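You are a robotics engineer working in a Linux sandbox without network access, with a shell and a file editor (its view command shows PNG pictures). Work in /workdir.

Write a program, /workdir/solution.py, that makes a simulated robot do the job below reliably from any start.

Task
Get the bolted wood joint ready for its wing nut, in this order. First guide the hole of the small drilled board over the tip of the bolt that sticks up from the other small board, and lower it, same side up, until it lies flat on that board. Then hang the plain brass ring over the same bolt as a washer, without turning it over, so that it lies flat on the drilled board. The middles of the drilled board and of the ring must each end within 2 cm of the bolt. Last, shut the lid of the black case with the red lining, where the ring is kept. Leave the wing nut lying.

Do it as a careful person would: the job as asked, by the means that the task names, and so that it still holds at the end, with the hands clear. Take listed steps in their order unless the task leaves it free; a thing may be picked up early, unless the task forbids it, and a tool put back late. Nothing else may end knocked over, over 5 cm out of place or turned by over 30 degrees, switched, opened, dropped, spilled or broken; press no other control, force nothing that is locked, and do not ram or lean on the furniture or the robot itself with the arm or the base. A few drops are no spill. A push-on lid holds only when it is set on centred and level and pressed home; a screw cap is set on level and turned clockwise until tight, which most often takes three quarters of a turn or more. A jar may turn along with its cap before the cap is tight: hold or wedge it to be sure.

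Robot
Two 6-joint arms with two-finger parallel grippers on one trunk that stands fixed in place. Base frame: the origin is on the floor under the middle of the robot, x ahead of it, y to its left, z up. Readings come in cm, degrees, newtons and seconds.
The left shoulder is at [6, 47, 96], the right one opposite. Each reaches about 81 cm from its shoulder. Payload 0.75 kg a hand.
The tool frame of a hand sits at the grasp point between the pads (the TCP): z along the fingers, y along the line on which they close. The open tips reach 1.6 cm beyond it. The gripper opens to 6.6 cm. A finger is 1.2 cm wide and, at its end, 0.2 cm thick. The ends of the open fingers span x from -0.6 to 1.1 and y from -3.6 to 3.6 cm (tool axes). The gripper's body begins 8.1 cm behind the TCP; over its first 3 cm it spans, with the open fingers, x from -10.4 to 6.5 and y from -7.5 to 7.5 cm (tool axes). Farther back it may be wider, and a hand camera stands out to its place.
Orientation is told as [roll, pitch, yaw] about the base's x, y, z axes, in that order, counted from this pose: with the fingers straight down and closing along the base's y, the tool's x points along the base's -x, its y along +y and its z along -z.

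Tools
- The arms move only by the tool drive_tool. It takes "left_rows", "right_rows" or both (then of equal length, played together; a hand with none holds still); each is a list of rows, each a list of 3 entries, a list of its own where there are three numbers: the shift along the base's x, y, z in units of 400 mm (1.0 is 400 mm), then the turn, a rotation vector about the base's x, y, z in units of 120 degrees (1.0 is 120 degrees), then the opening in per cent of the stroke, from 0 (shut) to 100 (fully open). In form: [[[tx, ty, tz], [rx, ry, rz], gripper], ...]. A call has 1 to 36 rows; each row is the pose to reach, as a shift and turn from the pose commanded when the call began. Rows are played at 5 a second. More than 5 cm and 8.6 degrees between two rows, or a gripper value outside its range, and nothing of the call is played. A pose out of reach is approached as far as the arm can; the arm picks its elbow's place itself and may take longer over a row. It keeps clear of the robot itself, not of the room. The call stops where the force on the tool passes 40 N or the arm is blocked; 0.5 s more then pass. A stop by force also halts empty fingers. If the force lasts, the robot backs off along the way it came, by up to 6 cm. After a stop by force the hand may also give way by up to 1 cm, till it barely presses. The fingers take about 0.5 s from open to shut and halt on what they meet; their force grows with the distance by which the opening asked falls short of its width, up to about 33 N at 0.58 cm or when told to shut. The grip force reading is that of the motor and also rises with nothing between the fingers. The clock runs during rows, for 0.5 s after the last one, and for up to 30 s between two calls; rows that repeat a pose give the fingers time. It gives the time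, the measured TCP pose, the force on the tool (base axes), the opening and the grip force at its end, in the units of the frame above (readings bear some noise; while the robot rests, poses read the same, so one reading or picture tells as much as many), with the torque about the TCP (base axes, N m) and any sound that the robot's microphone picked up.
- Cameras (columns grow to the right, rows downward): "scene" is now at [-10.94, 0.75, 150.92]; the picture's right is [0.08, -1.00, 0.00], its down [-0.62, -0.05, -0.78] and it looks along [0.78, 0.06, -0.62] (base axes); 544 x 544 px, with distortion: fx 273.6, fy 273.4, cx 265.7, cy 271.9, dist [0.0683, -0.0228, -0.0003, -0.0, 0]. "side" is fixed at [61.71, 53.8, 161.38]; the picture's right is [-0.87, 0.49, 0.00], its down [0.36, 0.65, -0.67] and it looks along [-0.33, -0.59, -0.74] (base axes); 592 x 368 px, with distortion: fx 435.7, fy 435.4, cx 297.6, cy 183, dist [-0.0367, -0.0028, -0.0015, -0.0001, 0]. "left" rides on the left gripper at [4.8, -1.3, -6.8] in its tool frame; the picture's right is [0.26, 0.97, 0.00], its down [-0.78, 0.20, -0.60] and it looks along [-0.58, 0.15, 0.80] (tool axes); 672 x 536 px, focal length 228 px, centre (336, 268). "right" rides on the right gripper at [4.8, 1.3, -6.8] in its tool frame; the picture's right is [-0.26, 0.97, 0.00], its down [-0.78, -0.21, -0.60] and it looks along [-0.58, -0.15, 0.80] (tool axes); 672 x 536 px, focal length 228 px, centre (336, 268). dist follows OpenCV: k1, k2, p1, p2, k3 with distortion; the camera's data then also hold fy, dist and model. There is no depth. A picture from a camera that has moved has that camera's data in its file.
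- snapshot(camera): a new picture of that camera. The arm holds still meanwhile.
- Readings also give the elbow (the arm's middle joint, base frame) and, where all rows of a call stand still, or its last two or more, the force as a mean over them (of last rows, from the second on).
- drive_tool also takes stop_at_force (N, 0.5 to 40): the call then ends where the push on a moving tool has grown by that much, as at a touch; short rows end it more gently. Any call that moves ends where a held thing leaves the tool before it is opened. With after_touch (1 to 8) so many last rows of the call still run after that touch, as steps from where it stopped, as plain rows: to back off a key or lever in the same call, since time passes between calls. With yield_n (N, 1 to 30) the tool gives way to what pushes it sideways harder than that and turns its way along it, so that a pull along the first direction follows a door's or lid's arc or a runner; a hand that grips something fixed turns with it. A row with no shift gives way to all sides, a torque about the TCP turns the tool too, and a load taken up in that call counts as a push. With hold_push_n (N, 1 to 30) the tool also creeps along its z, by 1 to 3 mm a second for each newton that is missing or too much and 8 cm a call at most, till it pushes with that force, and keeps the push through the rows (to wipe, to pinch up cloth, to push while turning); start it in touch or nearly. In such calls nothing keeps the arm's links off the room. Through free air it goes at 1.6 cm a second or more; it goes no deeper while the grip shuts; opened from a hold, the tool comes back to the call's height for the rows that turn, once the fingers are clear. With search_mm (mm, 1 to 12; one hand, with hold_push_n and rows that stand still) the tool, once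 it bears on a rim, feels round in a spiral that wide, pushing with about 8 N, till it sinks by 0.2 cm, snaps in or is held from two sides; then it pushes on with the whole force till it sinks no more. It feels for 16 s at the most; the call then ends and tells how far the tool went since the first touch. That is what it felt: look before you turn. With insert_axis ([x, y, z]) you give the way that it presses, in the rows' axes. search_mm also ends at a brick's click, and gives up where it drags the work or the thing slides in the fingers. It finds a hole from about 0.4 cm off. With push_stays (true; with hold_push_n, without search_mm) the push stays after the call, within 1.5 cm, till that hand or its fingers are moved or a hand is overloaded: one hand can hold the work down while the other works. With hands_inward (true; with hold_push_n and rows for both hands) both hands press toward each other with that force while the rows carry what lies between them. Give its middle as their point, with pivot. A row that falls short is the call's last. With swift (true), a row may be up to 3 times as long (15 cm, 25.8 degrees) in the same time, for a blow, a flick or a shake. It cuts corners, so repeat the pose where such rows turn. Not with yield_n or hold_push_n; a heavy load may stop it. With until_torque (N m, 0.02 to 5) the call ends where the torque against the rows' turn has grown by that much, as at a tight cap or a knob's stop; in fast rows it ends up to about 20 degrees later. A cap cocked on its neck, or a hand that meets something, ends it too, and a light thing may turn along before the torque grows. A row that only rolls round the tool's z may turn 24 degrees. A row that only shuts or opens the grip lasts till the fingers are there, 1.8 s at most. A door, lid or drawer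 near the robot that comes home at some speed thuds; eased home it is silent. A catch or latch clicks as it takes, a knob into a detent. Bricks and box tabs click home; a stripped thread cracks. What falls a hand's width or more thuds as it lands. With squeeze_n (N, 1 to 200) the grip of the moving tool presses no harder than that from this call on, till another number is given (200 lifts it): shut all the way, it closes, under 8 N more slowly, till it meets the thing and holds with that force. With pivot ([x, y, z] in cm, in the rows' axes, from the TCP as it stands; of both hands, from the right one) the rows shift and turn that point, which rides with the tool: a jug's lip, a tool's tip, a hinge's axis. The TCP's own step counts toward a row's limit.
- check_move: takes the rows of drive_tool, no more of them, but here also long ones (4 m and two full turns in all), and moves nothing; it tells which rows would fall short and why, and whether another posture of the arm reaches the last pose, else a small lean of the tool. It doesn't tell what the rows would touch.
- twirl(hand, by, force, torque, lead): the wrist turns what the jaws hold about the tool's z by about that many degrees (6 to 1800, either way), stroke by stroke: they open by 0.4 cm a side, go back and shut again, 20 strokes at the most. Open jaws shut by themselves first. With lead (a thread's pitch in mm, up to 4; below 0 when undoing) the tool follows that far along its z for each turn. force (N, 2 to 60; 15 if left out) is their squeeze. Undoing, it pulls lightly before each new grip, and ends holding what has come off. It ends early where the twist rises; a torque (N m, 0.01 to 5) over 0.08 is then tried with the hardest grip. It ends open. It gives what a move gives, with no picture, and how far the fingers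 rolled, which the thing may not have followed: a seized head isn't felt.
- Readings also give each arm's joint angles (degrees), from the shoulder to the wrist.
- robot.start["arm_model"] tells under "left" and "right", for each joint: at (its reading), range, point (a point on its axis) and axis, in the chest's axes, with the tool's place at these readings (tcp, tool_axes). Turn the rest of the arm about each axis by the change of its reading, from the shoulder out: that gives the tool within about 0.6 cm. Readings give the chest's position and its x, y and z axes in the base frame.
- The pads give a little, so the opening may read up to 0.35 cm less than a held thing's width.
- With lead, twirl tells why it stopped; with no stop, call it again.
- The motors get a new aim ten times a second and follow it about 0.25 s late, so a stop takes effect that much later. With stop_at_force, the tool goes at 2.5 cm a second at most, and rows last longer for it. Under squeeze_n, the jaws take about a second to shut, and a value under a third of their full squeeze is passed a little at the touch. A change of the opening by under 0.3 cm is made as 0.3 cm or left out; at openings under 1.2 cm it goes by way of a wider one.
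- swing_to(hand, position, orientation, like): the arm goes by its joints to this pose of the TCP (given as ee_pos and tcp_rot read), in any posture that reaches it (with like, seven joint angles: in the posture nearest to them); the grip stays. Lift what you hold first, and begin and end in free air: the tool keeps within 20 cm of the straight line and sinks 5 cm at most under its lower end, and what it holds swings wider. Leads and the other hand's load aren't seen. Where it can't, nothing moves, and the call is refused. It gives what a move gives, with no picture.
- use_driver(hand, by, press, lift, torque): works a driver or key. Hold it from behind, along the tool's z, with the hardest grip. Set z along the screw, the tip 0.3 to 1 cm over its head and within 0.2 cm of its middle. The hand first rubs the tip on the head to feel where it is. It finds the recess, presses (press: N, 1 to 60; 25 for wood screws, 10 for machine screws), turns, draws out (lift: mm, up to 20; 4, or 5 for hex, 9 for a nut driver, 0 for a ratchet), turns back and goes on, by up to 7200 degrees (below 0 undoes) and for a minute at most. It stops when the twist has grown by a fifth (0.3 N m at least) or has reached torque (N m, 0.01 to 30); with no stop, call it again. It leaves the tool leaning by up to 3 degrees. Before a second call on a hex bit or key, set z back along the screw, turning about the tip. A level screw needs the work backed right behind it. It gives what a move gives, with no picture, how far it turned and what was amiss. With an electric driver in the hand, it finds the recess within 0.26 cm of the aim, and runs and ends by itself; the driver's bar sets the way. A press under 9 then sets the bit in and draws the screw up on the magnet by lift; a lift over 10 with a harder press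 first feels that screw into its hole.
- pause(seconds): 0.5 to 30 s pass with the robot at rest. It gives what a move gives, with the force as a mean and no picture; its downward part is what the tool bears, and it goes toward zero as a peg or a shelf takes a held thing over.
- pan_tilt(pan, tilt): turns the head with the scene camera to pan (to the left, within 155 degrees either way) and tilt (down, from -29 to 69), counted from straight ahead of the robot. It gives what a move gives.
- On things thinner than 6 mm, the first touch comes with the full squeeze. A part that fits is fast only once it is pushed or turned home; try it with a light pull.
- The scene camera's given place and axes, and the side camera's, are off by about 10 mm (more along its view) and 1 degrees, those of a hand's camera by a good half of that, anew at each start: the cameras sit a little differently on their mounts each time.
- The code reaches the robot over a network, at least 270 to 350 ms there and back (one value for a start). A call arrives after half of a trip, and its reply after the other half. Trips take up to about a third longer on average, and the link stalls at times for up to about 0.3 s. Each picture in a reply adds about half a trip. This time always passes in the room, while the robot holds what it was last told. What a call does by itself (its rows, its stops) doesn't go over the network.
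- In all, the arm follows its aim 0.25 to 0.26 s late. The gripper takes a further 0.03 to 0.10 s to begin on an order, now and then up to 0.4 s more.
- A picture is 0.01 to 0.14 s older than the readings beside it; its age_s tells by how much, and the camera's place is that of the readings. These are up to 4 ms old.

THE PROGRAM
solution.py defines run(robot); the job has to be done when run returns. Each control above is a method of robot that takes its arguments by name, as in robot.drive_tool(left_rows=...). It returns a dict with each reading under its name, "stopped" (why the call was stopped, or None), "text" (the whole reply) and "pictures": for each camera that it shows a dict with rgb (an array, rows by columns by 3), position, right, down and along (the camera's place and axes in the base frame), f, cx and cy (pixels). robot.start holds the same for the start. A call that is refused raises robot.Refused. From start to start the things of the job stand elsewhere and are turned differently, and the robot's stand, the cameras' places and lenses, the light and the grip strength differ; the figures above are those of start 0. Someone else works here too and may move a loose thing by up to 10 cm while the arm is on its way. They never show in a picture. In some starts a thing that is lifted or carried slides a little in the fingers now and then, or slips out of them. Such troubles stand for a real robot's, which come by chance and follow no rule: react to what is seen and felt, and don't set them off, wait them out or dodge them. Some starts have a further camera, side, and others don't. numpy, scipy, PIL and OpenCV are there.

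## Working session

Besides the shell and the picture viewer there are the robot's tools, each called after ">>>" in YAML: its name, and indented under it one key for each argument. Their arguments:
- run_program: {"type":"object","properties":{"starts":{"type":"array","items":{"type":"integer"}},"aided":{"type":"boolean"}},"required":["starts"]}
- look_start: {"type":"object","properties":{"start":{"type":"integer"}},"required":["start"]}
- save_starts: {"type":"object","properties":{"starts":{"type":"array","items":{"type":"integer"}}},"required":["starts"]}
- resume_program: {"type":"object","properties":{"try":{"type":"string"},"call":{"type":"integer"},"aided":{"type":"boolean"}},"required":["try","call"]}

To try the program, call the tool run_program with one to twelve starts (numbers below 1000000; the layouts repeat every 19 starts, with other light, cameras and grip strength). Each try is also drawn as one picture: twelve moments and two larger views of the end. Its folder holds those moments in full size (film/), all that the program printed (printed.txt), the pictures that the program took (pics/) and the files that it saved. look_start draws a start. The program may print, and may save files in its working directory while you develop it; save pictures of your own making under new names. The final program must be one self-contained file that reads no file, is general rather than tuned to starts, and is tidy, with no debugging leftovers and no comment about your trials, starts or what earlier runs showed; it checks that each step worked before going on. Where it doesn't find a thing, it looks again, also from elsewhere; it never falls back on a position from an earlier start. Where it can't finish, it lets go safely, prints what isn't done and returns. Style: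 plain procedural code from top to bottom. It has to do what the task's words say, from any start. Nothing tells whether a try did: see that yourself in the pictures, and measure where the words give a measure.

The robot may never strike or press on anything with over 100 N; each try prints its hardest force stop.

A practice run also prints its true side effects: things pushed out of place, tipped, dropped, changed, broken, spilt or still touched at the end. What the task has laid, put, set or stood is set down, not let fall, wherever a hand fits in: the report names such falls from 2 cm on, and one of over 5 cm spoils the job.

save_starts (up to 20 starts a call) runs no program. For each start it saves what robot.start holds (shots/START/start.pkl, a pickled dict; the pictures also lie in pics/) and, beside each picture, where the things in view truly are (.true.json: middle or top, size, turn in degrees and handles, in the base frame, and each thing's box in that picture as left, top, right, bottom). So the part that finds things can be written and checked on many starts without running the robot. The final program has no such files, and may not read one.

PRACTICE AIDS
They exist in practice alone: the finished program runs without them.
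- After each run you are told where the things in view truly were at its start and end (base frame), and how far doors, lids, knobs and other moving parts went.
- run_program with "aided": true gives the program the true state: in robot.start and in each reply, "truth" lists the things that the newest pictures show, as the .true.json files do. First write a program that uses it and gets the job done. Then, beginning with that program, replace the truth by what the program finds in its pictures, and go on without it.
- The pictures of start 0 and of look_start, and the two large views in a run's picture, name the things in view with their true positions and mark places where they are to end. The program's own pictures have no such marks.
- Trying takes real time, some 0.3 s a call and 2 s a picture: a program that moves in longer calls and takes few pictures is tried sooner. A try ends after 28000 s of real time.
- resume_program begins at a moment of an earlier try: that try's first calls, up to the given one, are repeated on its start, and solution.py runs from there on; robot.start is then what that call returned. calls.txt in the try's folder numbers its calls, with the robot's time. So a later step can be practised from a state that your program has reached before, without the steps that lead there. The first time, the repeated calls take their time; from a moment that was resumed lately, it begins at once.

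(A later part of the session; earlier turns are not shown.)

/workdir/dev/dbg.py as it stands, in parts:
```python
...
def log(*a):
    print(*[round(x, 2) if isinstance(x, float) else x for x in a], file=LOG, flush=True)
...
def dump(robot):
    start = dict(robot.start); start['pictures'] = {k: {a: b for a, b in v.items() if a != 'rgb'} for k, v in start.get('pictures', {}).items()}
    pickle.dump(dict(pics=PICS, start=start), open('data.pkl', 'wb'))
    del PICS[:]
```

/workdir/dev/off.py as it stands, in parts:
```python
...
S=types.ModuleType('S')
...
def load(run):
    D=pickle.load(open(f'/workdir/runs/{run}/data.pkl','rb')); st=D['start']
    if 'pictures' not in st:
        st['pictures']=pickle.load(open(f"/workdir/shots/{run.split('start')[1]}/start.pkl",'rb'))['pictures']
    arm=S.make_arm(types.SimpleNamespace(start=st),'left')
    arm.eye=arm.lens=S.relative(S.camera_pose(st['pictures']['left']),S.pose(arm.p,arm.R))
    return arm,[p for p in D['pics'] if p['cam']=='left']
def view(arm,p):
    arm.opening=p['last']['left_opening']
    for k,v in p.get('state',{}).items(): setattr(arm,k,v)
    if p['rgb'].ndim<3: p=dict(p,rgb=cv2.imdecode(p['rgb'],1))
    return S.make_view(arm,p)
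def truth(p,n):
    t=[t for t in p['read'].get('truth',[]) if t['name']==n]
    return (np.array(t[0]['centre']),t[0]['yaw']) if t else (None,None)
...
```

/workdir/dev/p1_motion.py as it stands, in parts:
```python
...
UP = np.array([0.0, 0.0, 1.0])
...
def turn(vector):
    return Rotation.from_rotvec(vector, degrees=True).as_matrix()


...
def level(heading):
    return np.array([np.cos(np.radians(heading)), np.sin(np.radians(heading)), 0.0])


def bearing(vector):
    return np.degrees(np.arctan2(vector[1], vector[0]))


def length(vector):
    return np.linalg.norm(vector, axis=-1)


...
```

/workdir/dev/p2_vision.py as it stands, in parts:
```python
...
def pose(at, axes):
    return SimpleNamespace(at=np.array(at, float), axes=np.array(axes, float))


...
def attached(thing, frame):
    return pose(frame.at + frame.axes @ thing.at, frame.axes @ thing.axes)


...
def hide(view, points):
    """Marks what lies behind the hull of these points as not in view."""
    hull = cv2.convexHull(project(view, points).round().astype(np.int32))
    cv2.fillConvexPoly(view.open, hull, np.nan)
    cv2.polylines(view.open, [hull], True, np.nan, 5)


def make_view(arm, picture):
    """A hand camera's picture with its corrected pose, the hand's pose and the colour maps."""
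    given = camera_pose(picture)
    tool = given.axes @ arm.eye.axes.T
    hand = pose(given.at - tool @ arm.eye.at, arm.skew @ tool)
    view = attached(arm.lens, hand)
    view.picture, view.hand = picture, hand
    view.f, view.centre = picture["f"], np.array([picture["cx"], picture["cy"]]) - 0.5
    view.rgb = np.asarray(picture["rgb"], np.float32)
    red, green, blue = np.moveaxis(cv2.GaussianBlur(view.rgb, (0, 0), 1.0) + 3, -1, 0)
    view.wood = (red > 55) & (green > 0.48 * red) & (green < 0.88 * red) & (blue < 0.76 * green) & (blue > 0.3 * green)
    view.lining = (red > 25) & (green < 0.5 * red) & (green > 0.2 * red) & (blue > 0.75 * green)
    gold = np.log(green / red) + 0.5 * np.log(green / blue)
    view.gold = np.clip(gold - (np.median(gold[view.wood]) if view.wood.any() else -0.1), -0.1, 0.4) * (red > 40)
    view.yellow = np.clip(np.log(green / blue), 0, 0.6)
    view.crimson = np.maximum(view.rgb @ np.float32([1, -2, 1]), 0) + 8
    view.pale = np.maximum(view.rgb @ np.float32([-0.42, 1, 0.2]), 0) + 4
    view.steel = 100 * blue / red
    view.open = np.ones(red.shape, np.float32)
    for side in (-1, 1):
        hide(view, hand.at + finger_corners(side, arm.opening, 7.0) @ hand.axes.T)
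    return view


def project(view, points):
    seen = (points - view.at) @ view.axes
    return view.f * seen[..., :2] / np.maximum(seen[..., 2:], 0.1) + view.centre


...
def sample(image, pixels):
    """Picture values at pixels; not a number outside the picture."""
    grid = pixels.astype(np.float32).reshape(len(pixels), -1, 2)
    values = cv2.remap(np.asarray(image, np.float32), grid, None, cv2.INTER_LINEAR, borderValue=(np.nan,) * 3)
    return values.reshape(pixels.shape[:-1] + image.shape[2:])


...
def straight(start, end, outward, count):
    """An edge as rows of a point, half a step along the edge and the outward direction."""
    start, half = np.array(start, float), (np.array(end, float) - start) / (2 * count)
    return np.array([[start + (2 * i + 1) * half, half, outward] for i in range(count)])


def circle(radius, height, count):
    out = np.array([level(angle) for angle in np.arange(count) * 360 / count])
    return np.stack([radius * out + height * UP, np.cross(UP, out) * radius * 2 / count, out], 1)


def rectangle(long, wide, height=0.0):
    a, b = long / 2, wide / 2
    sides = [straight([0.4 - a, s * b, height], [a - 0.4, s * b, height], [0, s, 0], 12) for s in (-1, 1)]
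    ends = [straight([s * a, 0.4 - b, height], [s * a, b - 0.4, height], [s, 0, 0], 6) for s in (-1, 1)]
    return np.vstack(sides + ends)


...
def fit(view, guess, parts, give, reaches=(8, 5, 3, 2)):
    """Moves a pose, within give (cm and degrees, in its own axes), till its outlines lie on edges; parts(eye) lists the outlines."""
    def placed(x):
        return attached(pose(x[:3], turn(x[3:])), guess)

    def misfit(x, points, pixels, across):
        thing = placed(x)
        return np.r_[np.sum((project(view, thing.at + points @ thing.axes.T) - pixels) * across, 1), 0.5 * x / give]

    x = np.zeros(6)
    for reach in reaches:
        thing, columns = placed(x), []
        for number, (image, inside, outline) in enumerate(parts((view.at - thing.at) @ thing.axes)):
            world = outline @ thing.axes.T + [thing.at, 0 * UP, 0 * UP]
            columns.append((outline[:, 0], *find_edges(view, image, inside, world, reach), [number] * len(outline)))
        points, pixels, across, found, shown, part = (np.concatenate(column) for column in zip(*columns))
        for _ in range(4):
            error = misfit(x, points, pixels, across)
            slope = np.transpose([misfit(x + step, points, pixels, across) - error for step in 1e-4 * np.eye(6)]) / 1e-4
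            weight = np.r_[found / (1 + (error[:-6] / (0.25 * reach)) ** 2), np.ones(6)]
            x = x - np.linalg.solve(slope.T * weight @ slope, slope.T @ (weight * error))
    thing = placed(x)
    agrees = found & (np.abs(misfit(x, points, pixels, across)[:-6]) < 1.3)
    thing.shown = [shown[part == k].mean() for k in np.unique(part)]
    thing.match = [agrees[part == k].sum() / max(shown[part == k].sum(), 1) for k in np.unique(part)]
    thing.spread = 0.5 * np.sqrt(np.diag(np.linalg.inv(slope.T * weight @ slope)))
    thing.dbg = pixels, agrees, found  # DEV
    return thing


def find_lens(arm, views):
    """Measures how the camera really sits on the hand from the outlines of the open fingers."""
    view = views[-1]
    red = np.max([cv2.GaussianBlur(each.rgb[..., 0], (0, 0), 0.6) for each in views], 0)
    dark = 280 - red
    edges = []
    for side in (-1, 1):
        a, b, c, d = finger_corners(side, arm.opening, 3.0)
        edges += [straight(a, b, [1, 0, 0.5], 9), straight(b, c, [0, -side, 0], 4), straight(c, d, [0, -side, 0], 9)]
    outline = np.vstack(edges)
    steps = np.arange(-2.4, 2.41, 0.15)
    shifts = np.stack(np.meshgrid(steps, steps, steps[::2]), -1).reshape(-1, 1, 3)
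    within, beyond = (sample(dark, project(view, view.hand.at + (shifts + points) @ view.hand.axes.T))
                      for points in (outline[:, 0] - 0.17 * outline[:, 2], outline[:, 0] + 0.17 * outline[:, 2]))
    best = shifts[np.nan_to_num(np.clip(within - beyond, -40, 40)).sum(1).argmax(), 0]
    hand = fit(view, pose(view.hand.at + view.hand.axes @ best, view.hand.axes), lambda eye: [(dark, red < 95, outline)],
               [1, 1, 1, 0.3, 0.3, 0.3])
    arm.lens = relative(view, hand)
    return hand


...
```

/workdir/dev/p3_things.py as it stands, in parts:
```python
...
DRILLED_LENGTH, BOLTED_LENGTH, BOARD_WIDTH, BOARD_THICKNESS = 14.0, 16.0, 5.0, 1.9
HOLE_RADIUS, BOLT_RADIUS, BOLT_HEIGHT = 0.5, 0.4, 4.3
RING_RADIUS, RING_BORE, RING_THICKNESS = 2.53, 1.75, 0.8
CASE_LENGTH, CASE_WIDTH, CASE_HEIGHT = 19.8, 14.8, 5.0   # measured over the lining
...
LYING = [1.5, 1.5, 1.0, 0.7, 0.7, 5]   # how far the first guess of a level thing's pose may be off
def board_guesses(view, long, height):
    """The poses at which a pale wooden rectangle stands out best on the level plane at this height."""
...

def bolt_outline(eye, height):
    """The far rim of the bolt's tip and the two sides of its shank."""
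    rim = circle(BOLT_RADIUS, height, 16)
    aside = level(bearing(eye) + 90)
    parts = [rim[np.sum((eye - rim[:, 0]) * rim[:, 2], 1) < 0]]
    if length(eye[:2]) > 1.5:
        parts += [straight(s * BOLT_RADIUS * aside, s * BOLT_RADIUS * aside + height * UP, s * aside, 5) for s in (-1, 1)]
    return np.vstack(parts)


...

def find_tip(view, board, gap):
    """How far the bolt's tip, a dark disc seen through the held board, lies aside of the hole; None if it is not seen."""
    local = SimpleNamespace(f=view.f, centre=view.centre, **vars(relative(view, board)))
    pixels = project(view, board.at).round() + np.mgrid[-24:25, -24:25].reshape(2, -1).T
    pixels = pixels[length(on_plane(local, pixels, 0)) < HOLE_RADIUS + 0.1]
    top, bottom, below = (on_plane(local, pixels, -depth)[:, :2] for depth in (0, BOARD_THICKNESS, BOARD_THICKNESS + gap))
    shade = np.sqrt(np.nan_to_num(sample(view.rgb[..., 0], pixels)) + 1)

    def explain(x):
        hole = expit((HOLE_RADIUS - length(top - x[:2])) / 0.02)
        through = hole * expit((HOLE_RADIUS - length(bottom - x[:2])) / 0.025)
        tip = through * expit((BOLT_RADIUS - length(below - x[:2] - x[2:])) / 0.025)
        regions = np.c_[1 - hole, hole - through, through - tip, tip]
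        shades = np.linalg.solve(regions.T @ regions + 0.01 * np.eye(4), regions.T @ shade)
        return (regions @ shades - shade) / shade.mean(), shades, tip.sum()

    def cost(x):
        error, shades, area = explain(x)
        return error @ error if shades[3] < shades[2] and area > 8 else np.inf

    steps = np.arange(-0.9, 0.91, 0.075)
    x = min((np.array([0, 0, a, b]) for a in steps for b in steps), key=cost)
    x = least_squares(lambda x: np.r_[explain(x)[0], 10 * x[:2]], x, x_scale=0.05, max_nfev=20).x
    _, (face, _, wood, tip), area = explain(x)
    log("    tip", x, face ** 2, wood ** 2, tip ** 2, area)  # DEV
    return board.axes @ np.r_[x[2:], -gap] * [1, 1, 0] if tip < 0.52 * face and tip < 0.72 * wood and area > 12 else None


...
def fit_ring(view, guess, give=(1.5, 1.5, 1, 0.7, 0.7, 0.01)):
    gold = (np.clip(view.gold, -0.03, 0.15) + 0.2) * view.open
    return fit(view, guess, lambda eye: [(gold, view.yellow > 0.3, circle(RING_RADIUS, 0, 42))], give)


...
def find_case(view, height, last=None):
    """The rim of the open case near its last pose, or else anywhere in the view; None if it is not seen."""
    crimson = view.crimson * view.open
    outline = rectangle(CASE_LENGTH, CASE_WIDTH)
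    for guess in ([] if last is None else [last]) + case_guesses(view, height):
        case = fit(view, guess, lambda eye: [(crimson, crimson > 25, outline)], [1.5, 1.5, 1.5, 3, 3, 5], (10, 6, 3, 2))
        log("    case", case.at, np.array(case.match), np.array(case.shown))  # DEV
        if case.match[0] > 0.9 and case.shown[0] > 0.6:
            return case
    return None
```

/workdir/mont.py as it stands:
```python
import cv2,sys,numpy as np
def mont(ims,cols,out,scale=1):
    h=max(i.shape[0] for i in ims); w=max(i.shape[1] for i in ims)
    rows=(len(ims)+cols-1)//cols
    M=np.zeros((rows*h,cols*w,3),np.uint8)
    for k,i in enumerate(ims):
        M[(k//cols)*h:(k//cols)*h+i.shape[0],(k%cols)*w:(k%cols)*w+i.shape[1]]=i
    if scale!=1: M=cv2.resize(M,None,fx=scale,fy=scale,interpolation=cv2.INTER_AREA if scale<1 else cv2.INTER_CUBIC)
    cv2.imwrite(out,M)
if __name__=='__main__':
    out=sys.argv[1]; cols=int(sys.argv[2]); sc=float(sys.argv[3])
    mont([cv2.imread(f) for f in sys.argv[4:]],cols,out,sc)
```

```bash
cd /workdir && python3 - <<'E'
f='dev/p2_vision.py'; s=open(f).read()
s=s.replace('''    return np.vstack(sides + ends)
''','''    return [np.vstack(sides), *ends]
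''')
s=s.replace('''def rectangle(long, wide, height=0.0):
    a, b = long / 2, wide / 2
    sides = [straight([0.4 - a, s * b, height], [a - 0.4, s * b, height], [0, s, 0], 12) for s in (-1, 1)]
    ends = [straight([s * a, 0.4 - b, height], [s * a, b - 0.4, height], [s, 0, 0], 6) for s in (-1, 1)]
    return [np.vstack(sides), *ends]
''','''def rectangle(long, wide):
    """The two long edges and the two ends."""
    a, b = long / 2, wide / 2
    return ([straight([0.4 - a, s * b, 0], [a - 0.4, s * b, 0], [0, s, 0], 12) for s in (-1, 1)]
            + [straight([s * a, 0.4 - b, 0], [s * a, b - 0.4, 0], [s, 0, 0], 6) for s in (-1, 1)])
''')
s=s.replace('''    thing.shown = [shown[part == k].mean() for k in np.unique(part)]
    thing.match = [agrees[part == k].sum() / max(shown[part == k].sum(), 1) for k in np.unique(part)]
    thing.spread = 0.5 * np.sqrt(np.diag(np.linalg.inv(slope.T * weight @ slope)))
''','''    thing.shown = np.bincount(part, shown) / np.bincount(part)
    thing.match = np.bincount(part, agrees) / np.maximum(np.bincount(part, shown), 1)
''')
open(f,'w').write(s)
f='dev/p3_things.py'; s=open(f).read()
a=s.index('def bolt_outline('); b=s.index('def find_tip(')
s=s[:a]+'''def find_mark(view, near, bolt):
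    """The spot near a place where a grey bolt of this height, or else a dark hole, stands out most, and by how much."""
    toward = level(bearing(view.at - near))
    aside = np.cross(UP, toward)
    inner, outer = circle(0.25, 0, 8)[:, 0], circle(0.8, 0, 8)[:, 0]
    image = -np.log(view.rgb[..., 0] + 10)
    if bolt:
        shank = np.linspace(0, bolt, 7)[:, None] * UP
        inner = np.vstack([shank - 0.2 * aside, shank + 0.2 * aside, 0.25 * toward, shank[-1] - 0.25 * toward])
        outer = np.vstack([shank - 0.7 * aside, shank + 0.7 * aside, 0.7 * toward, shank[-1] - 0.7 * toward])
        image = np.clip(view.steel, 0, 0.9)
    spots = near + np.mgrid[-2.5:2.55:0.1, -2.5:2.55:0.1, 0:1].reshape(3, -1).T
    within, beyond = (sample(image * view.open, project(view, spots[:, None] + points)).mean(1) for points in (inner, outer))
    contrast = np.nan_to_num(within - beyond)
    return spots[contrast.argmax()], contrast.max()


def fit_board(view, guess, long, give=LYING, hole=False):
    """Fits the edges of a board's top, and on request its hole."""
    parts = [(view.pale * view.open, view.wood, edge) for edge in rectangle(long, BOARD_WIDTH)]
    if hole:
        dark = (300 - view.rgb[..., 0]) * view.open
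        parts.append((dark, dark > 0, circle(HOLE_RADIUS, 0, 12)))
    near = length(guess.at - view.at) < 13
    return fit(view, guess, parts, give, (14, 8, 5, 3, 2) if near else (7, 5, 3, 2))


def outlined(board):
    """Whether the edges in view bear a board's fit out."""
    shown, match = board.shown[:4], board.match[:4]
    return (shown[:2].max() > 0.6 and shown[2:].max() > 0.6 and np.sum((match < 0.45) & (shown > 0.4)) < 2
            and match @ shown > 0.68 * shown.sum())


def find_board(view, long, bolt, height, last=None):
    """The board near its last pose, or else anywhere in the view, its top at this height; None if it is not seen."""
    def candidates():
        if last is not None:
            yield pose(last.at, turn(UP * bearing(last.axes[:, 0])))
        yield from board_guesses(view, long, height)

    for guess in candidates():
        guess.at, contrast = find_mark(view, guess.at, bolt)
        if contrast > (0.05 if bolt else 0.6):
            board = fit_board(view, guess, long, hole=not bolt)
            board.mark, board.contrast = guess.at, contrast
            log("    board", long, bolt, board.at, round(board.at[2] - height, 2), board.match, board.shown, contrast)  # DEV
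            if outlined(board) and abs(board.at[2] - height) < 1.1:
                return board
    return None


'''+s[b:]
s=s.replace("fit(view, guess, lambda eye: [(gold, view.yellow > 0.3, circle(RING_RADIUS, 0, 42))], give)","fit(view, guess, [(gold, view.yellow > 0.3, circle(RING_RADIUS, 0, 42))], give)")
s=s.replace("outline = rectangle(CASE_LENGTH, CASE_WIDTH)","outline = np.vstack(rectangle(CASE_LENGTH, CASE_WIDTH))").replace("lambda eye: [(crimson, crimson > 25, outline)]","[(crimson, crimson > 25, outline)]")
open(f,'w').write(s)
f='dev/p2_vision.py'; s=open(f).read()
s=s.replace("view.steel = 100 * blue / red","view.steel = blue / red").replace("lambda eye: [(dark, red < 95, outline)]","[(dark, red < 95, outline)]")
s=s.replace("enumerate(parts((view.at - thing.at) @ thing.axes))","enumerate(parts)").replace("till its outlines lie on edges; parts(eye) lists the outlines.","till each part's outline lies on edges of its image.")
open(f,'w').write(s)
E
cat > dev/t20.py <<'E'
import sys; sys.path.insert(0,'/workdir/dev')
from off import *
from multiprocessing import Pool
def job(run):
    arm,P=load(run); out=[]
    st=[p for p in P if p['tag']!='set_up']
    if not st: return out
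    state=st[0]['state']
    for i,p in enumerate(P):
        if p['tag'] not in('set_up','search','sight_bolt','close_in') : continue
        if p['tag']=='set_up':
            if i==0: continue
            p=dict(p,state=state)
        if p['tag']=='close_in' and p['last']['left_ee_pos'][1]<-5: continue
        if p['tag']=='search' and p['last']['left_ee_pos'][1]<-2: continue
        T={}
        for q in P[:i+1]:
            for n in('drilled board','board with bolt'):
                t=truth(q,n)
                if t[0] is not None: T[n]=t
        if len(T)<2: continue
        v=view(arm,p)
        if p['tag']=='sight_bolt':
            b=S.attached(arm.held,v.hand); c=np.array([[a*7,b_*2.5,0] for a in(-1,1) for b_ in(-1,1)]); S.hide(v,b.at+c@b.axes.T)
        joint=abs(T['drilled board'][0][2]-82.8)<.2
        for kind,long,bolt,h in (('drilled',14,0,1.9),('bolted',16,4.3,1.9),('joint',14,2.4,3.8)):
            if kind=='joint' and p['tag'] not in ('search','set_up'): continue
            if kind!='drilled' and p['tag']=='close_in': continue
            for k,g in enumerate(S.board_guesses(v,long,arm.bench+h)):
                g.at,c=S.find_mark(v,g.at,bolt)
                b=S.fit_board(v,g,long,hole=not bolt)
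                out.append(dict(run=run,i=i,tag=p['tag'],kind=kind,k=k,at=b.at,mark=g.at,yaw=S.bearing(b.axes[:,0]),dz=b.at[2]-arm.bench-h,match=b.match,shown=b.shown,c=c,T=T,joint=joint,cam=v.at,hand=v.hand.at))
    return out
if __name__=='__main__':
    import warnings; warnings.simplefilter('ignore')
    runs=[r.split('/')[-1] for r in sorted(glob.glob('/workdir/runs/01[23]_*')+glob.glob('/workdir/runs/007_*'))]
    with Pool(2) as pool: R=sum(pool.map(job,runs,1),[])
    pickle.dump(R,open('/workdir/dev/t20.pkl','wb')); print(len(R))
E
cat > dev/t21.py <<'E'
import pickle,numpy as np
np.set_printoptions(precision=2,suppress=True,linewidth=220)
R=pickle.load(open('/workdir/dev/t20.pkl','rb'))
off={}
for r in R:
    if r['kind']=='drilled' and r['tag']=='close_in' and r['match'][:2].mean()>.85 and r['c']>.6 and np.linalg.norm((r['at']-r['T']['drilled board'][0])[:2])<3: off[r['run']]=(r['at']-r['T']['drilled board'][0])[:2]
for r in R:
    t,yaw=r['T']['board with bolt' if r['kind']=='bolted' else 'drilled board']
    r['err']=(r['at']-t)[:2]-off.get(r['run'],0); r['merr']=(r['mark']-t)[:2]-off.get(r['run'],0)
    r['dy']=abs((r['yaw']-yaw-(0 if r['kind']=='bolted' else 90)+90)%180-90)
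    r['ok']=np.linalg.norm(r['err'])<1.3 and (r['joint']==(r['kind']=='joint')) and r['dy']<8
def show(r): print(r['run'][4:],r['i'],r['tag'],r['kind'],r['k'],'OK' if r['ok'] else '--',r['err'],r['merr'],round(r['dy']),'dz %.2f'%r['dz'],np.array(r['match']),np.array(r['shown']),'c %.2f'%r['c'])
if __name__=='__main__':
  for kind in('drilled','bolted','joint'):
    G=[r for r in R if r['kind']==kind and r['ok'] and r['k']==0]
    print(kind,len(G))
    for n,f in dict(dz=lambda r:r['dz'],m=lambda r:r['match'][:4]@r['shown'][:4]/r['shown'][:4].sum(),worst=lambda r:min([m for m,s in zip(r['match'][:4],r['shown'][:4]) if s>.4]+[1]),c=lambda r:r['c'],err=lambda r:np.linalg.norm(r['err']),merr=lambda r:np.linalg.norm(r['merr'])).items():
        x=np.array([f(r) for r in G]); y=np.array([f(r) for r in R if r['kind']==kind and not r['ok'] and r['match'][:2].mean()>.6 and abs(r['dz'])<1.2])
        print('  ',n,np.nanpercentile(x,[0,2,10,50,90,98,100]),' false',np.nanpercentile(y,[0,2,10,50,90,98,100]),len(y))
E
OMP_NUM_THREADS=1 python3 dev/t20.py 2>&1 | tail -5; python3 dev/t21.py 2>&1 | grep -v Warn
```

```text
2110
drilled 100
   dz [-0.64 -0.62 -0.51 -0.29 -0.04  0.09  0.2 ]  false [-1.18 -1.05 -0.77 -0.38  0.32  0.81  1.12] 122
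   m [0.72 0.83 0.91 1.   1.   1.   1.  ]  false [0.31 0.33 0.41 0.51 0.75 0.93 1.  ] 122
   worst [0.   0.5  0.67 1.   1.   1.   1.  ]  false [0.   0.   0.   0.   0.33 0.91 1.  ] 122
   c [1.13 1.22 1.59 2.16 2.44 2.54 2.6 ]  false [0.07 0.09 0.13 0.42 0.72 0.76 0.91] 122
   err [0.   0.   0.   0.09 0.43 0.92 1.28]  false [ 4.04  4.55  8.56 14.6  20.7  23.03 23.38] 122
   merr [0.04 0.04 0.09 0.17 0.39 0.98 1.19]  false [ 3.66  4.65  8.62 14.65 21.02 22.61 23.54] 122
bolted 37
   dz [-1.42 -1.11 -0.53 -0.21  0.07  0.36  0.54]  false [-1.16 -1.09 -0.73  0.11  1.    1.15  1.19] 74
   m [0.67 0.75 0.79 1.   1.   1.   1.  ]  false [0.35 0.36 0.4  0.57 0.81 0.93 0.97] 74
   worst [0.   0.07 0.5  1.   1.   1.   1.  ]  false [0.   0.   0.   0.17 0.5  0.76 0.88] 74
   c [0.1  0.11 0.12 0.22 0.3  0.33 0.35]  false [0.   0.   0.   0.04 0.14 0.22 0.25] 74
   err [0.03 0.06 0.15 0.31 0.64 0.68 0.68]  false [ 1.23  1.28  2.4  12.   20.65 34.36 42.94] 74
   merr [0.09 0.12 0.21 0.38 0.77 1.13 1.37]  false [ 0.28  0.63  2.11 12.38 20.68 34.4  42.92] 74
joint 22
   dz [-0.56 -0.45 -0.29  0.01  0.32  0.53  0.57]  false [-1.14 -1.09 -0.9  -0.08  1.06  1.17  1.18] 25
   m [0.92 0.93 0.98 1.   1.   1.   1.  ]  false [0.35 0.39 0.44 0.52 0.68 0.78 0.78] 25
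   worst [0.83 0.87 0.92 1.   1.   1.   1.  ]  false [0.   0.   0.   0.17 0.47 0.53 0.56] 25
   c [0.08 0.1  0.12 0.15 0.21 0.22 0.23]  false [0.01 0.01 0.01 0.04 0.08 0.09 0.1 ] 25
   err [0.08 0.09 0.11 0.23 0.37 0.49 0.49]  false [ 1.62  2.33  4.89 14.34 23.68 26.56 27.57] 25
   merr [0.09 0.1  0.13 0.31 0.44 0.51 0.52]  false [ 1.59  2.09  4.69 14.65 23.83 26.76 28.38] 25
```

```bash
cd /workdir && cat > dev/t22.py <<'E'
from t21 import *
def acc(r):
    m,s=np.array(r['match'])[:4],np.array(r['shown'])[:4]
    o=s[:2].max()>.6 and s[2:].max()>.6 and m@s>.72*s.sum() and np.all((m[2:]>.4)|(s[2:]<.6)) and abs(r['dz'])<1.1
    return o and r['c']>(1.0 if r['kind']=='drilled' else .07)
print('false accepts')
for r in R:
    if acc(r) and not r['ok']: show(r)
print('misses')
from itertools import groupby
n=0
for k,g in groupby(R,lambda r:(r['run'],r['i'],r['kind'])):
    g=list(g); ok=[r for r in g if r['ok'] or np.linalg.norm(r['merr'])<1 and r['joint']==(r['kind']=='joint')]
    if ok:
        n+=1
        if not any(acc(r) for r in ok): show(ok[0])
print(n)
print('sight')
for k,g in groupby(R,lambda r:(r['run'],r['i'],r['kind'])):
    g=[r for r in g if acc(r)]
    if g and g[0]['tag']=='sight_bolt' and k[2]=='bolted': show(g[0])
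E
cd dev; python3 t22.py
```

```text
false accepts
start0 1 set_up joint 0 -- [  4.44 -17.01] [  4.76 -17.55] 23 dz 0.64 [0.6 0.5 1.  1. ] [0.83 1.   0.83 1.  ] c 0.25
start0 2 set_up joint 0 -- [  5.16 -17.14] [  4.96 -17.7 ] 22 dz 0.79 [0. 1. 1. 1.] [0.58 1.   1.   1.  ] c 0.19
start1 2 set_up joint 0 -- [  4.99 -14.64] [  5.64 -15.37] 50 dz 1.03 [0.92 0.11 1.   1.  ] [1.   0.75 1.   1.  ] c 0.34
start1 2 set_up joint 3 -- [ -0.51 -10.97] [ -0.46 -10.19] 87 dz 0.13 [0.56 0.7  0.   1.  ] [0.75 0.83 0.   1.  ] c 0.07
start3 1 set_up bolted 0 -- [0.01 2.06] [-0.42  1.4 ] 1 dz -0.65 [0.92 0.89 0.   0.5 ] [1.   0.75 0.   1.  ] c 0.11
start11 28 search bolted 0 -- [0.76 0.06] [ 0.32 -0.1 ] 57 dz -0.50 [1. 0. 1. 1.] [1. 1. 1. 1.] c 0.18
start11 28 search bolted 2 -- [ 0.53 -0.56] [ 0.29 -0.14] 57 dz -0.51 [0.17 1.   1.   1.  ] [1. 1. 1. 1.] c 0.18
start11 28 search bolted 3 -- [0.76 0.06] [ 0.29 -0.09] 57 dz -0.50 [1. 0. 1. 1.] [1. 1. 1. 1.] c 0.19
start13 1 set_up joint 0 -- [ 5.61 -9.65] [  5.85 -10.19] 32 dz 0.88 [0. 1. 1. 1.] [1. 1. 1. 1.] c 0.26
start13 2 set_up joint 0 -- [  6.09 -10.11] [  6.35 -10.37] 33 dz 0.96 [1. 0. 1. 1.] [1. 1. 1. 1.] c 0.19
start13 3 set_up joint 0 -- [ 5.79 -9.6 ] [ 6.15 -9.74] 33 dz 0.99 [1. 0. 1. 1.] [1.   0.58 1.   1.  ] c 0.22
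start14 10 search bolted 0 -- [-0.8  13.61] [-1.03 13.92] 85 dz -0.31 [1.   0.92 1.   0.67] [1. 1. 1. 1.] c 0.14
start14 63 sight_bolt bolted 3 -- [-0.34 -2.26] [-0.06 -1.  ] 0 dz -0.54 [1.   0.88 1.   0.  ] [0.92 0.67 1.   0.  ] c 0.25
start14 68 search bolted 0 -- [0.71 0.02] [ 0.16 -0.06] 73 dz -0.62 [1. 0. 1. 1.] [1. 1. 1. 1.] c 0.17
start14 68 search bolted 1 -- [0.71 0.02] [ 0.22 -0.1 ] 73 dz -0.62 [1. 0. 1. 1.] [1. 1. 1. 1.] c 0.17
start16 11 sight_bolt bolted 1 -- [-0.33  1.31] [-0.62  1.03] 0 dz -0.00 [0.42 0.92 1.   0.83] [1. 1. 1. 1.] c 0.19
start16 11 sight_bolt bolted 2 -- [-0.33  1.31] [-0.58  0.98] 0 dz -0.00 [0.92 0.42 0.83 1.  ] [1. 1. 1. 1.] c 0.19
start16 27 search bolted 0 -- [0.62 0.19] [0.37 0.07] 11 dz -0.07 [1. 0. 1. 1.] [1. 1. 1. 1.] c 0.15
start16 27 search bolted 2 -- [0.62 0.19] [0.31 0.16] 11 dz -0.07 [1. 0. 1. 1.] [1. 1. 1. 1.] c 0.15
start16 27 search bolted 4 -- [0.62 0.19] [0.33 0.13] 11 dz -0.07 [1. 0. 1. 1.] [1. 1. 1. 1.] c 0.15
start18 1 set_up joint 0 -- [ -0.12 -14.19] [  0.56 -15.09] 82 dz 0.99 [0.75 0.33 1.   1.  ] [1. 1. 1. 1.] c 0.32
start18 1 set_up joint 3 -- [ -0.13 -14.19] [  0.07 -14.2 ] 82 dz 0.99 [0.75 0.25 1.   1.  ] [1. 1. 1. 1.] c 0.17
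start18 2 set_up bolted 2 -- [-0.61 15.31] [-0.97 14.87] 84 dz -0.79 [1.   0.92 1.   0.83] [1. 1. 1. 1.] c 0.09
start18 13 search bolted 0 -- [ 0.8  -0.32] [ 0.25 -0.25] 77 dz -0.50 [1. 0. 1. 1.] [1. 1. 1. 1.] c 0.12
start18 13 search bolted 2 -- [ 0.8  -0.32] [ 0.24 -0.26] 77 dz -0.50 [1. 0. 1. 1.] [1. 1. 1. 1.] c 0.12
start2 1 set_up joint 0 -- [ -3.06 -10.23] [ -3.17 -10.33] 30 dz 0.98 [0. 1. 1. 1.] [0.42 1.   0.5  1.  ] c 0.11
start2 2 set_up joint 0 -- [ -2.37 -10.12] [ -3.01 -10.54] 30 dz 0.80 [0. 1. 1. 1.] [0.08 1.   0.67 1.  ] c 0.12
start2 3 set_up joint 1 -- [0.63 0.75] [0.64 0.79] 0 dz 0.01 [1.   0.08 1.   0.83] [1. 1. 1. 1.] c 0.10
start3 31 search bolted 0 -- [ 0.41 -0.13] [-0.13 -0.03] 72 dz -0.64 [0.92 0.   1.   1.  ] [1. 1. 1. 1.] c 0.16
start3 31 search bolted 2 -- [ 0.41 -0.13] [-0.11 -0.04] 72 dz -0.64 [0.92 0.   1.   1.  ] [1. 1. 1. 1.] c 0.16
start4 2 set_up joint 0 -- [1.44 0.75] [1.37 0.79] 1 dz 0.15 [0.4 1.  0.5 1. ] [0.42 1.   1.   1.  ] c 0.10
start5 20 search bolted 0 -- [ 0.66 -0.1 ] [ 0.54 -0.4 ] 14 dz -0.13 [1. 0. 1. 1.] [1. 1. 1. 1.] c 0.16
start5 20 search bolted 1 -- [ 0.54 -0.83] [ 0.86 -0.88] 14 dz -0.13 [0.17 1.   1.   1.  ] [1. 1. 1. 1.] c 0.08
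start5 20 search bolted 2 -- [ 0.66 -0.1 ] [ 0.42 -0.31] 14 dz -0.13 [1. 0. 1. 1.] [1. 1. 1. 1.] c 0.16
start6 14 search bolted 0 -- [ 0.5  -0.09] [ 0.08 -0.1 ] 60 dz -0.71 [1. 0. 1. 1.] [1. 1. 1. 1.] c 0.13
start6 14 search bolted 1 -- [ 0.5  -0.09] [ 0.09 -0.07] 60 dz -0.71 [1. 0. 1. 1.] [1. 1. 1. 1.] c 0.13
misses
start13 1 set_up drilled 1 OK [-0.25  0.24] [-0.42 -0.1 ] 0 dz -0.45 [1. 1. 1. 1. 1.] [1.   0.25 1.   1.   0.75] c 0.91
start13 11 search bolted 0 OK [0.03 0.2 ] [-0.21  0.12] 1 dz -0.43 [0.92 0.75 1.   0.  ] [1. 1. 1. 1.] c 0.12
start13 22 search drilled 3 OK [-0.24  0.22] [-0.22 -0.31] 0 dz -0.43 [1. 1. 1. 1. 1.] [0.17 1.   1.   1.   0.67] c 0.71
start2 1 set_up bolted 1 OK [-0.15  0.32] [-0.18  1.2 ] 0 dz -0.38 [0. 1. 1. 1.] [0.42 1.   0.67 1.  ] c 0.06
start4 2 set_up bolted 0 OK [0.08 0.61] [0.03 0.84] 0 dz -1.42 [1. 1. 0. 1.] [0.58 0.75 0.   1.  ] c 0.13
start5 15 sight_bolt bolted 3 OK [-0.   0.2] [ 0.16 -0.39] 1 dz 0.28 [1. 1. 0. 1.] [0.58 0.42 0.   1.  ] c 0.28
190
sight
start0 11 sight_bolt bolted 0 OK [0.26 0.2 ] [0.25 0.15] 1 dz -0.13 [1. 1. 1. 0.] [0.92 0.75 1.   0.  ] c 0.28
start1 24 sight_bolt bolted 0 OK [-0.39  0.32] [-0.22 -0.07] 1 dz 0.06 [1. 1. 1. 0.] [0.5  0.75 1.   0.  ] c 0.28
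start3 9 sight_bolt bolted 3 OK [-0.34 -0.11] [-0.41  0.46] 1 dz -0.66 [1. 1. 1. 1.] [1.  1.  1.  0.5] c 0.32
start10 11 sight_bolt bolted 0 OK [0.01 0.03] [ 0.04 -0.17] 0 dz -0.11 [1. 1. 1. 1.] [1.   1.   0.67 1.  ] c 0.31
start11 11 sight_bolt bolted 3 OK [-0.23 -0.68] [-0.35 -0.11] 2 dz -0.47 [0.9 1.  1.  0. ] [0.83 0.42 1.   0.  ] c 0.32
start11 17 sight_bolt bolted 3 OK [-0.22 -0.71] [-0.25 -0.3 ] 2 dz -0.43 [0.78 1.   1.   0.  ] [0.75 0.5  1.   0.  ] c 0.33
start11 23 sight_bolt bolted 3 OK [-0.18 -0.65] [-0.26 -0.14] 2 dz -0.42 [0.78 1.   1.   0.  ] [0.75 0.5  1.   0.  ] c 0.34
start14 18 sight_bolt bolted 1 OK [-0.01 -0.7 ] [ 0.01 -0.26] 0 dz -0.44 [0.9  0.91 1.   0.  ] [0.83 0.92 1.   0.  ] c 0.30
start14 19 sight_bolt bolted 0 OK [-0.31 -0.42] [-0.25 -0.21] 0 dz -0.48 [0.92 1.   1.   1.  ] [1.   0.75 1.   0.83] c 0.29
start14 25 sight_bolt bolted 1 OK [-0.24 -0.5 ] [-0.15 -0.14] 0 dz -0.44 [1. 1. 1. 0.] [0.67 0.58 1.   0.  ] c 0.31
start14 31 sight_bolt bolted 2 OK [-0.22 -0.52] [-0.16 -0.1 ] 0 dz -0.47 [0.88 1.   1.   0.  ] [0.67 0.58 1.   0.  ] c 0.32
start14 37 sight_bolt bolted 3 OK [-0.24 -0.54] [-0.16 -0.17] 0 dz -0.50 [0.88 1.   1.   0.  ] [0.67 0.5  1.   0.  ] c 0.30
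start14 50 sight_bolt bolted 3 OK [-0.19 -0.46] [-0.07 -0.25] 0 dz -0.41 [0.88 1.   1.   0.  ] [0.67 0.5  1.   0.  ] c 0.31
start14 55 sight_bolt bolted 3 OK [-0.21 -0.49] [-0.19 -0.05] 0 dz -0.48 [0.88 1.   1.   0.  ] [0.67 0.5  1.   0.  ] c 0.31
start14 63 sight_bolt bolted 3 -- [-0.34 -2.26] [-0.06 -1.  ] 0 dz -0.54 [1.   0.88 1.   0.  ] [0.92 0.67 1.   0.  ] c 0.25
start16 11 sight_bolt bolted 1 -- [-0.33  1.31] [-0.62  1.03] 0 dz -0.00 [0.42 0.92 1.   0.83] [1. 1. 1. 1.] c 0.19
start16 15 sight_bolt bolted 0 OK [-0.6  -0.19] [-0.37 -0.33] 1 dz -0.14 [1. 1. 1. 1.] [0.92 1.   1.   0.5 ] c 0.29
start18 9 sight_bolt bolted 0 OK [ 0.18 -0.5 ] [ 0.18 -0.45] 0 dz -0.04 [1. 1. 1. 0.] [0.92 0.92 1.   0.  ] c 0.30
start2 11 sight_bolt bolted 0 OK [0.08 0.05] [ 0.1  -0.27] 0 dz 0.03 [1.   1.   1.   0.83] [1. 1. 1. 1.] c 0.35
start4 10 sight_bolt bolted 0 OK [-0.57  0.01] [-0.29 -0.54] 2 dz 0.28 [1.   0.92 0.83 1.  ] [1. 1. 1. 1.] c 0.30
start6 9 sight_bolt bolted 1 OK [-0.   -0.44] [ 0.  -0.3] 0 dz -0.23 [1.   1.   0.83 0.  ] [0.83 0.75 1.   0.  ] c 0.32
```

```bash
cd /workdir && sed -i 's|view.steel = blue / red|view.steel = blue / (red + 15)|' dev/p2_vision.py && OMP_NUM_THREADS=1 python3 dev/t20.py 2>&1 | tail -5; cd dev; python3 t21.py 2>&1 | grep -v Warn | grep "^[a-z]\|  c\|merr"; sed -i 's/np.all((m\[2:\]>.4)|(s\[2:\]<.6))/np.sum((m<.4)\&(s>.4))<=(r["kind"]=="drilled")/; s/else .07/else .06/' t22.py; python3 t22.py | sed '/^sight/,$d'
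```

```text
2110
drilled 100
   c [1.13 1.22 1.59 2.16 2.44 2.54 2.6 ]  false [0.07 0.09 0.13 0.42 0.72 0.76 0.91] 122
   merr [0.04 0.04 0.09 0.17 0.39 0.98 1.19]  false [ 3.66  4.65  8.62 14.65 21.02 22.61 23.54] 122
bolted 37
   c [0.07 0.07 0.09 0.19 0.28 0.3  0.31]  false [0.   0.   0.01 0.04 0.13 0.2  0.23] 80
   merr [0.09 0.09 0.18 0.38 0.77 1.13 1.37]  false [ 1.    1.17  2.64 13.03 21.74 34.09 42.92] 80
joint 17
   c [0.11 0.11 0.12 0.13 0.17 0.18 0.19]  false [0.01 0.01 0.01 0.04 0.09 0.12 0.13] 26
   merr [0.09 0.09 0.18 0.32 0.48 0.5  0.5 ]  false [ 1.49  1.54  5.14 14.62 23.19 26.69 28.38] 26
false accepts
start0 1 set_up joint 0 -- [  4.44 -17.01] [  4.76 -17.55] 23 dz 0.64 [0.6 0.5 1.  1. ] [0.83 1.   0.83 1.  ] c 0.22
start1 2 set_up joint 3 -- [ -0.51 -10.97] [ -0.46 -10.19] 87 dz 0.13 [0.56 0.7  0.   1.  ] [0.75 0.83 0.   1.  ] c 0.07
start1 11 search bolted 1 -- [ 0.08 11.93] [-0.35 12.58] 48 dz -0.08 [0.92 0.92 1.   1.  ] [1. 1. 1. 1.] c 0.13
start1 11 search bolted 2 -- [-2.03 12.01] [-1.46 12.57] 48 dz -0.26 [0.92 0.92 1.   0.5 ] [1. 1. 1. 1.] c 0.13
start1 11 search bolted 4 -- [ 0.1  11.95] [-0.55 12.77] 47 dz -0.05 [0.83 0.92 0.83 1.  ] [1. 1. 1. 1.] c 0.12
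start13 1 set_up joint 1 -- [ 0.34 -0.14] [ 0.25 -1.15] 1 dz 0.03 [1. 0. 1. 1.] [1.   0.33 1.   1.  ] c 0.07
start14 10 search bolted 0 -- [-1.96 13.62] [-1.43 14.22] 85 dz -0.30 [0.92 0.83 0.83 1.  ] [1. 1. 1. 1.] c 0.09
start14 10 search bolted 3 -- [-1.96 13.62] [-1.68 13.17] 85 dz -0.30 [0.92 0.83 0.83 1.  ] [1. 1. 1. 1.] c 0.10
start14 44 search bolted 3 -- [-1.85 13.8 ] [-1.53 13.32] 85 dz -0.21 [0.92 0.83 0.83 1.  ] [1. 1. 1. 1.] c 0.09
start14 63 sight_bolt bolted 3 -- [-0.34 -2.26] [-0.06 -1.  ] 0 dz -0.54 [1.   0.88 1.   0.  ] [0.92 0.67 1.   0.  ] c 0.23
start16 11 sight_bolt bolted 1 -- [-0.33  1.31] [-0.62  1.03] 0 dz -0.00 [0.42 0.92 1.   0.83] [1. 1. 1. 1.] c 0.18
start16 11 sight_bolt bolted 2 -- [-0.33  1.31] [-0.58  0.98] 0 dz -0.00 [0.92 0.42 0.83 1.  ] [1. 1. 1. 1.] c 0.18
start18 2 set_up bolted 2 -- [-0.61 15.31] [-0.97 14.87] 84 dz -0.79 [1.   0.92 1.   0.83] [1. 1. 1. 1.] c 0.11
start2 2 set_up joint 0 -- [ -2.37 -10.12] [ -3.01 -10.44] 30 dz 0.80 [0. 1. 1. 1.] [0.08 1.   0.67 1.  ] c 0.11
start4 2 set_up joint 0 -- [1.44 0.75] [1.37 0.79] 1 dz 0.15 [0.4 1.  0.5 1. ] [0.42 1.   1.   1.  ] c 0.13
start5 1 set_up bolted 3 -- [ 1.8  17.14] [ 1.7 16.4] 5 dz -1.04 [1.   0.92 1.   0.83] [1. 1. 1. 1.] c 0.12
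misses
start0 1 set_up bolted 0 OK [-0.24  0.18] [-0.18 -0.04] 0 dz -0.49 [0.09 1.   1.   1.  ] [0.92 1.   1.   1.  ] c 0.22
start0 2 set_up bolted 0 OK [-0.29 -0.08] [-0.5  -0.28] 0 dz -0.38 [0.17 1.   1.   1.  ] [1. 1. 1. 1.] c 0.15
start13 1 set_up drilled 1 OK [-0.25  0.24] [-0.42 -0.1 ] 0 dz -0.45 [1. 1. 1. 1. 1.] [1.   0.25 1.   1.   0.75] c 0.91
start13 11 search bolted 0 OK [0.03 0.2 ] [-0.21  0.12] 1 dz -0.43 [0.92 0.75 1.   0.  ] [1. 1. 1. 1.] c 0.08
start13 22 search drilled 3 OK [-0.24  0.22] [-0.22 -0.31] 0 dz -0.43 [1. 1. 1. 1. 1.] [0.17 1.   1.   1.   0.67] c 0.71
start2 1 set_up bolted 1 OK [-0.37  0.69] [-0.38  1.3 ] 5 dz -0.59 [0.33 0.33 1.   1.  ] [0.5 1.  0.5 1. ] c 0.05
start4 2 set_up bolted 0 OK [0.08 0.61] [0.03 0.94] 0 dz -1.42 [1. 1. 0. 1.] [0.58 0.75 0.   1.  ] c 0.12
start5 15 sight_bolt bolted 3 OK [-0.   0.2] [ 0.16 -0.39] 1 dz 0.28 [1. 1. 0. 1.] [0.58 0.42 0.   1.  ] c 0.28
185
```

```bash
cd /workdir && python3 - <<'E'
f='dev/p3_things.py'; s=open(f).read()
a=s.index('def find_mark('); b=s.index('def fit_board(')
s=s[:a]+'''def find_mark(view, near, bolt):
    """The spot near a place where a grey bolt of this height, or else a dark hole, stands out most, and by how much."""
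    spots = near + np.mgrid[-2.5:2.55:0.1, -2.5:2.55:0.1, 0:1].reshape(3, -1).T
    image = (np.minimum(view.steel, 0.8) if bolt else -np.log(view.rgb[..., 0] + 10)) * view.open

    def mean(points):
        return sample(image, project(view, spots[:, None] + np.vstack(points))).mean(1)

    if bolt:
        toward = level(bearing(view.at - near))
        aside, shank = np.cross(UP, toward), np.linspace(0, bolt, 7)[:, None] * UP
        flanks = [mean([shank + side * aside, 0.7 * toward, shank[-1] - 0.7 * toward]) for side in (-0.7, 0.7)]
        contrast = mean([shank - 0.2 * aside, shank + 0.2 * aside, 0.25 * toward, shank[-1] - 0.25 * toward]) - np.max(flanks, 0)
    else:
        contrast = mean(circle(0.25, 0, 8)[:, 0]) - mean(circle(0.8, 0, 8)[:, 0])
    contrast = np.nan_to_num(contrast)
    return spots[contrast.argmax()], contrast.max()


'''+s[b:]
open(f,'w').write(s)
E
OMP_NUM_THREADS=1 python3 dev/t20.py 2>&1 | tail -5; cd dev; python3 t21.py 2>&1 | grep -v Warn | grep "^[a-z]\|  c\|merr";  python3 t22.py | sed '/^misses/,$d'; python3 t22.py | sed -n '/^sight/,$p' | cut -c1-70,120-
```

```text
2110
drilled 100
   c [1.13 1.22 1.59 2.16 2.44 2.54 2.6 ]  false [0.07 0.09 0.13 0.42 0.72 0.76 0.91] 122
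   merr [0.04 0.04 0.09 0.17 0.39 0.98 1.19]  false [ 3.66  4.65  8.62 14.65 21.02 22.61 23.54] 122
bolted 39
   c [0.02 0.06 0.07 0.18 0.26 0.3  0.3 ]  false [0.   0.   0.   0.03 0.08 0.16 0.2 ] 74
   merr [0.09 0.1  0.23 0.4  0.78 1.51 1.96]  false [ 1.    1.19  1.76  8.84 21.78 36.88 43.58] 74
joint 20
   c [0.09 0.09 0.1  0.13 0.16 0.17 0.18]  false [0.01 0.01 0.01 0.02 0.06 0.19 0.29] 25
   merr [0.09 0.09 0.22 0.32 0.48 0.57 0.6 ]  false [ 1.3   1.94  3.67 12.52 23.54 25.45 25.86] 25
false accepts
start0 1 set_up joint 0 -- [  4.44 -17.01] [  4.76 -17.55] 23 dz 0.64 [0.6 0.5 1.  1. ] [0.83 1.   0.83 1.  ] c 0.21
start3 1 set_up bolted 0 -- [0.01 2.06] [-0.42  1.4 ] 1 dz -0.65 [0.92 0.89 0.   0.5 ] [1.   0.75 0.   1.  ] c 0.08
start3 1 set_up bolted 1 -- [0.01 2.06] [-0.44  1.44] 1 dz -0.65 [0.92 0.89 0.   0.5 ] [1.   0.75 0.   1.  ] c 0.07
start14 63 sight_bolt bolted 3 -- [-0.34 -2.26] [-0.06 -1.  ] 0 dz -0.54 [1.   0.88 1.   0.  ] [0.92 0.67 1.   0.  ] c 0.20
start16 11 sight_bolt bolted 1 -- [-0.33  1.31] [-0.62  1.03] 0 dz -0.00 [0.42 0.92 1.   0.83] [1. 1. 1. 1.] c 0.16
start16 11 sight_bolt bolted 2 -- [-0.33  1.31] [-0.68  0.98] 0 dz -0.00 [0.92 0.42 0.83 1.  ] [1. 1. 1. 1.] c 0.16
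start2 2 set_up joint 0 -- [ -2.37 -10.12] [ -3.21 -11.04] 30 dz 0.80 [0. 1. 1. 1.] [0.08 1.   0.67 1.  ] c 0.09
sight
start0 11 sight_bolt bolted 0 OK [0.26 0.2 ] [0.25 0.15] 1 dz -0.13 [1
start1 24 sight_bolt bolted 0 OK [-0.39  0.32] [-0.22 -0.07] 1 dz 0.06
start3 9 sight_bolt bolted 3 OK [-0.34 -0.11] [-0.41  0.46] 1 dz -0.66
start10 11 sight_bolt bolted 0 OK [0.01 0.03] [ 0.04 -0.17] 0 dz -0.11
start11 11 sight_bolt bolted 3 OK [-0.23 -0.68] [-0.35 -0.11] 2 dz -0.
start11 17 sight_bolt bolted 3 OK [-0.22 -0.71] [-0.35 -0.1 ] 2 dz -0.0.27
start11 23 sight_bolt bolted 3 OK [-0.18 -0.65] [-0.26 -0.14] 2 dz -0.0.28
start14 18 sight_bolt bolted 1 OK [-0.01 -0.7 ] [ 0.01 -0.26] 0 dz -0.0.25
start14 19 sight_bolt bolted 0 OK [-0.31 -0.42] [-0.25 -0.21] 0 dz -0.0.24
start14 25 sight_bolt bolted 1 OK [-0.24 -0.5 ] [-0.15 -0.14] 0 dz -0.
start14 31 sight_bolt bolted 2 OK [-0.22 -0.52] [-0.16 -0.2 ] 0 dz -0.0.26
start14 37 sight_bolt bolted 3 OK [-0.24 -0.54] [-0.26 -0.07] 0 dz -0.0.24
start14 50 sight_bolt bolted 3 OK [-0.19 -0.46] [-0.17 -0.15] 0 dz -0.0.25
start14 55 sight_bolt bolted 3 OK [-0.21 -0.49] [-0.19 -0.15] 0 dz -0.0.25
start14 63 sight_bolt bolted 3 -- [-0.34 -2.26] [-0.06 -1.  ] 0 dz -0.0.20
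start16 11 sight_bolt bolted 1 -- [-0.33  1.31] [-0.62  1.03] 0 dz -0.
start16 15 sight_bolt bolted 0 OK [-0.6  -0.19] [-0.37 -0.33] 1 dz -0.
start18 9 sight_bolt bolted 0 OK [ 0.18 -0.5 ] [ 0.18 -0.45] 0 dz -0.0
start2 11 sight_bolt bolted 0 OK [0.08 0.05] [ 0.1  -0.27] 0 dz 0.03 [
start4 10 sight_bolt bolted 0 OK [-0.57  0.01] [-0.29 -0.54] 2 dz 0.28
start6 9 sight_bolt bolted 1 OK [-0.   -0.44] [-0.1 -0.2] 0 dz -0.23 [
```

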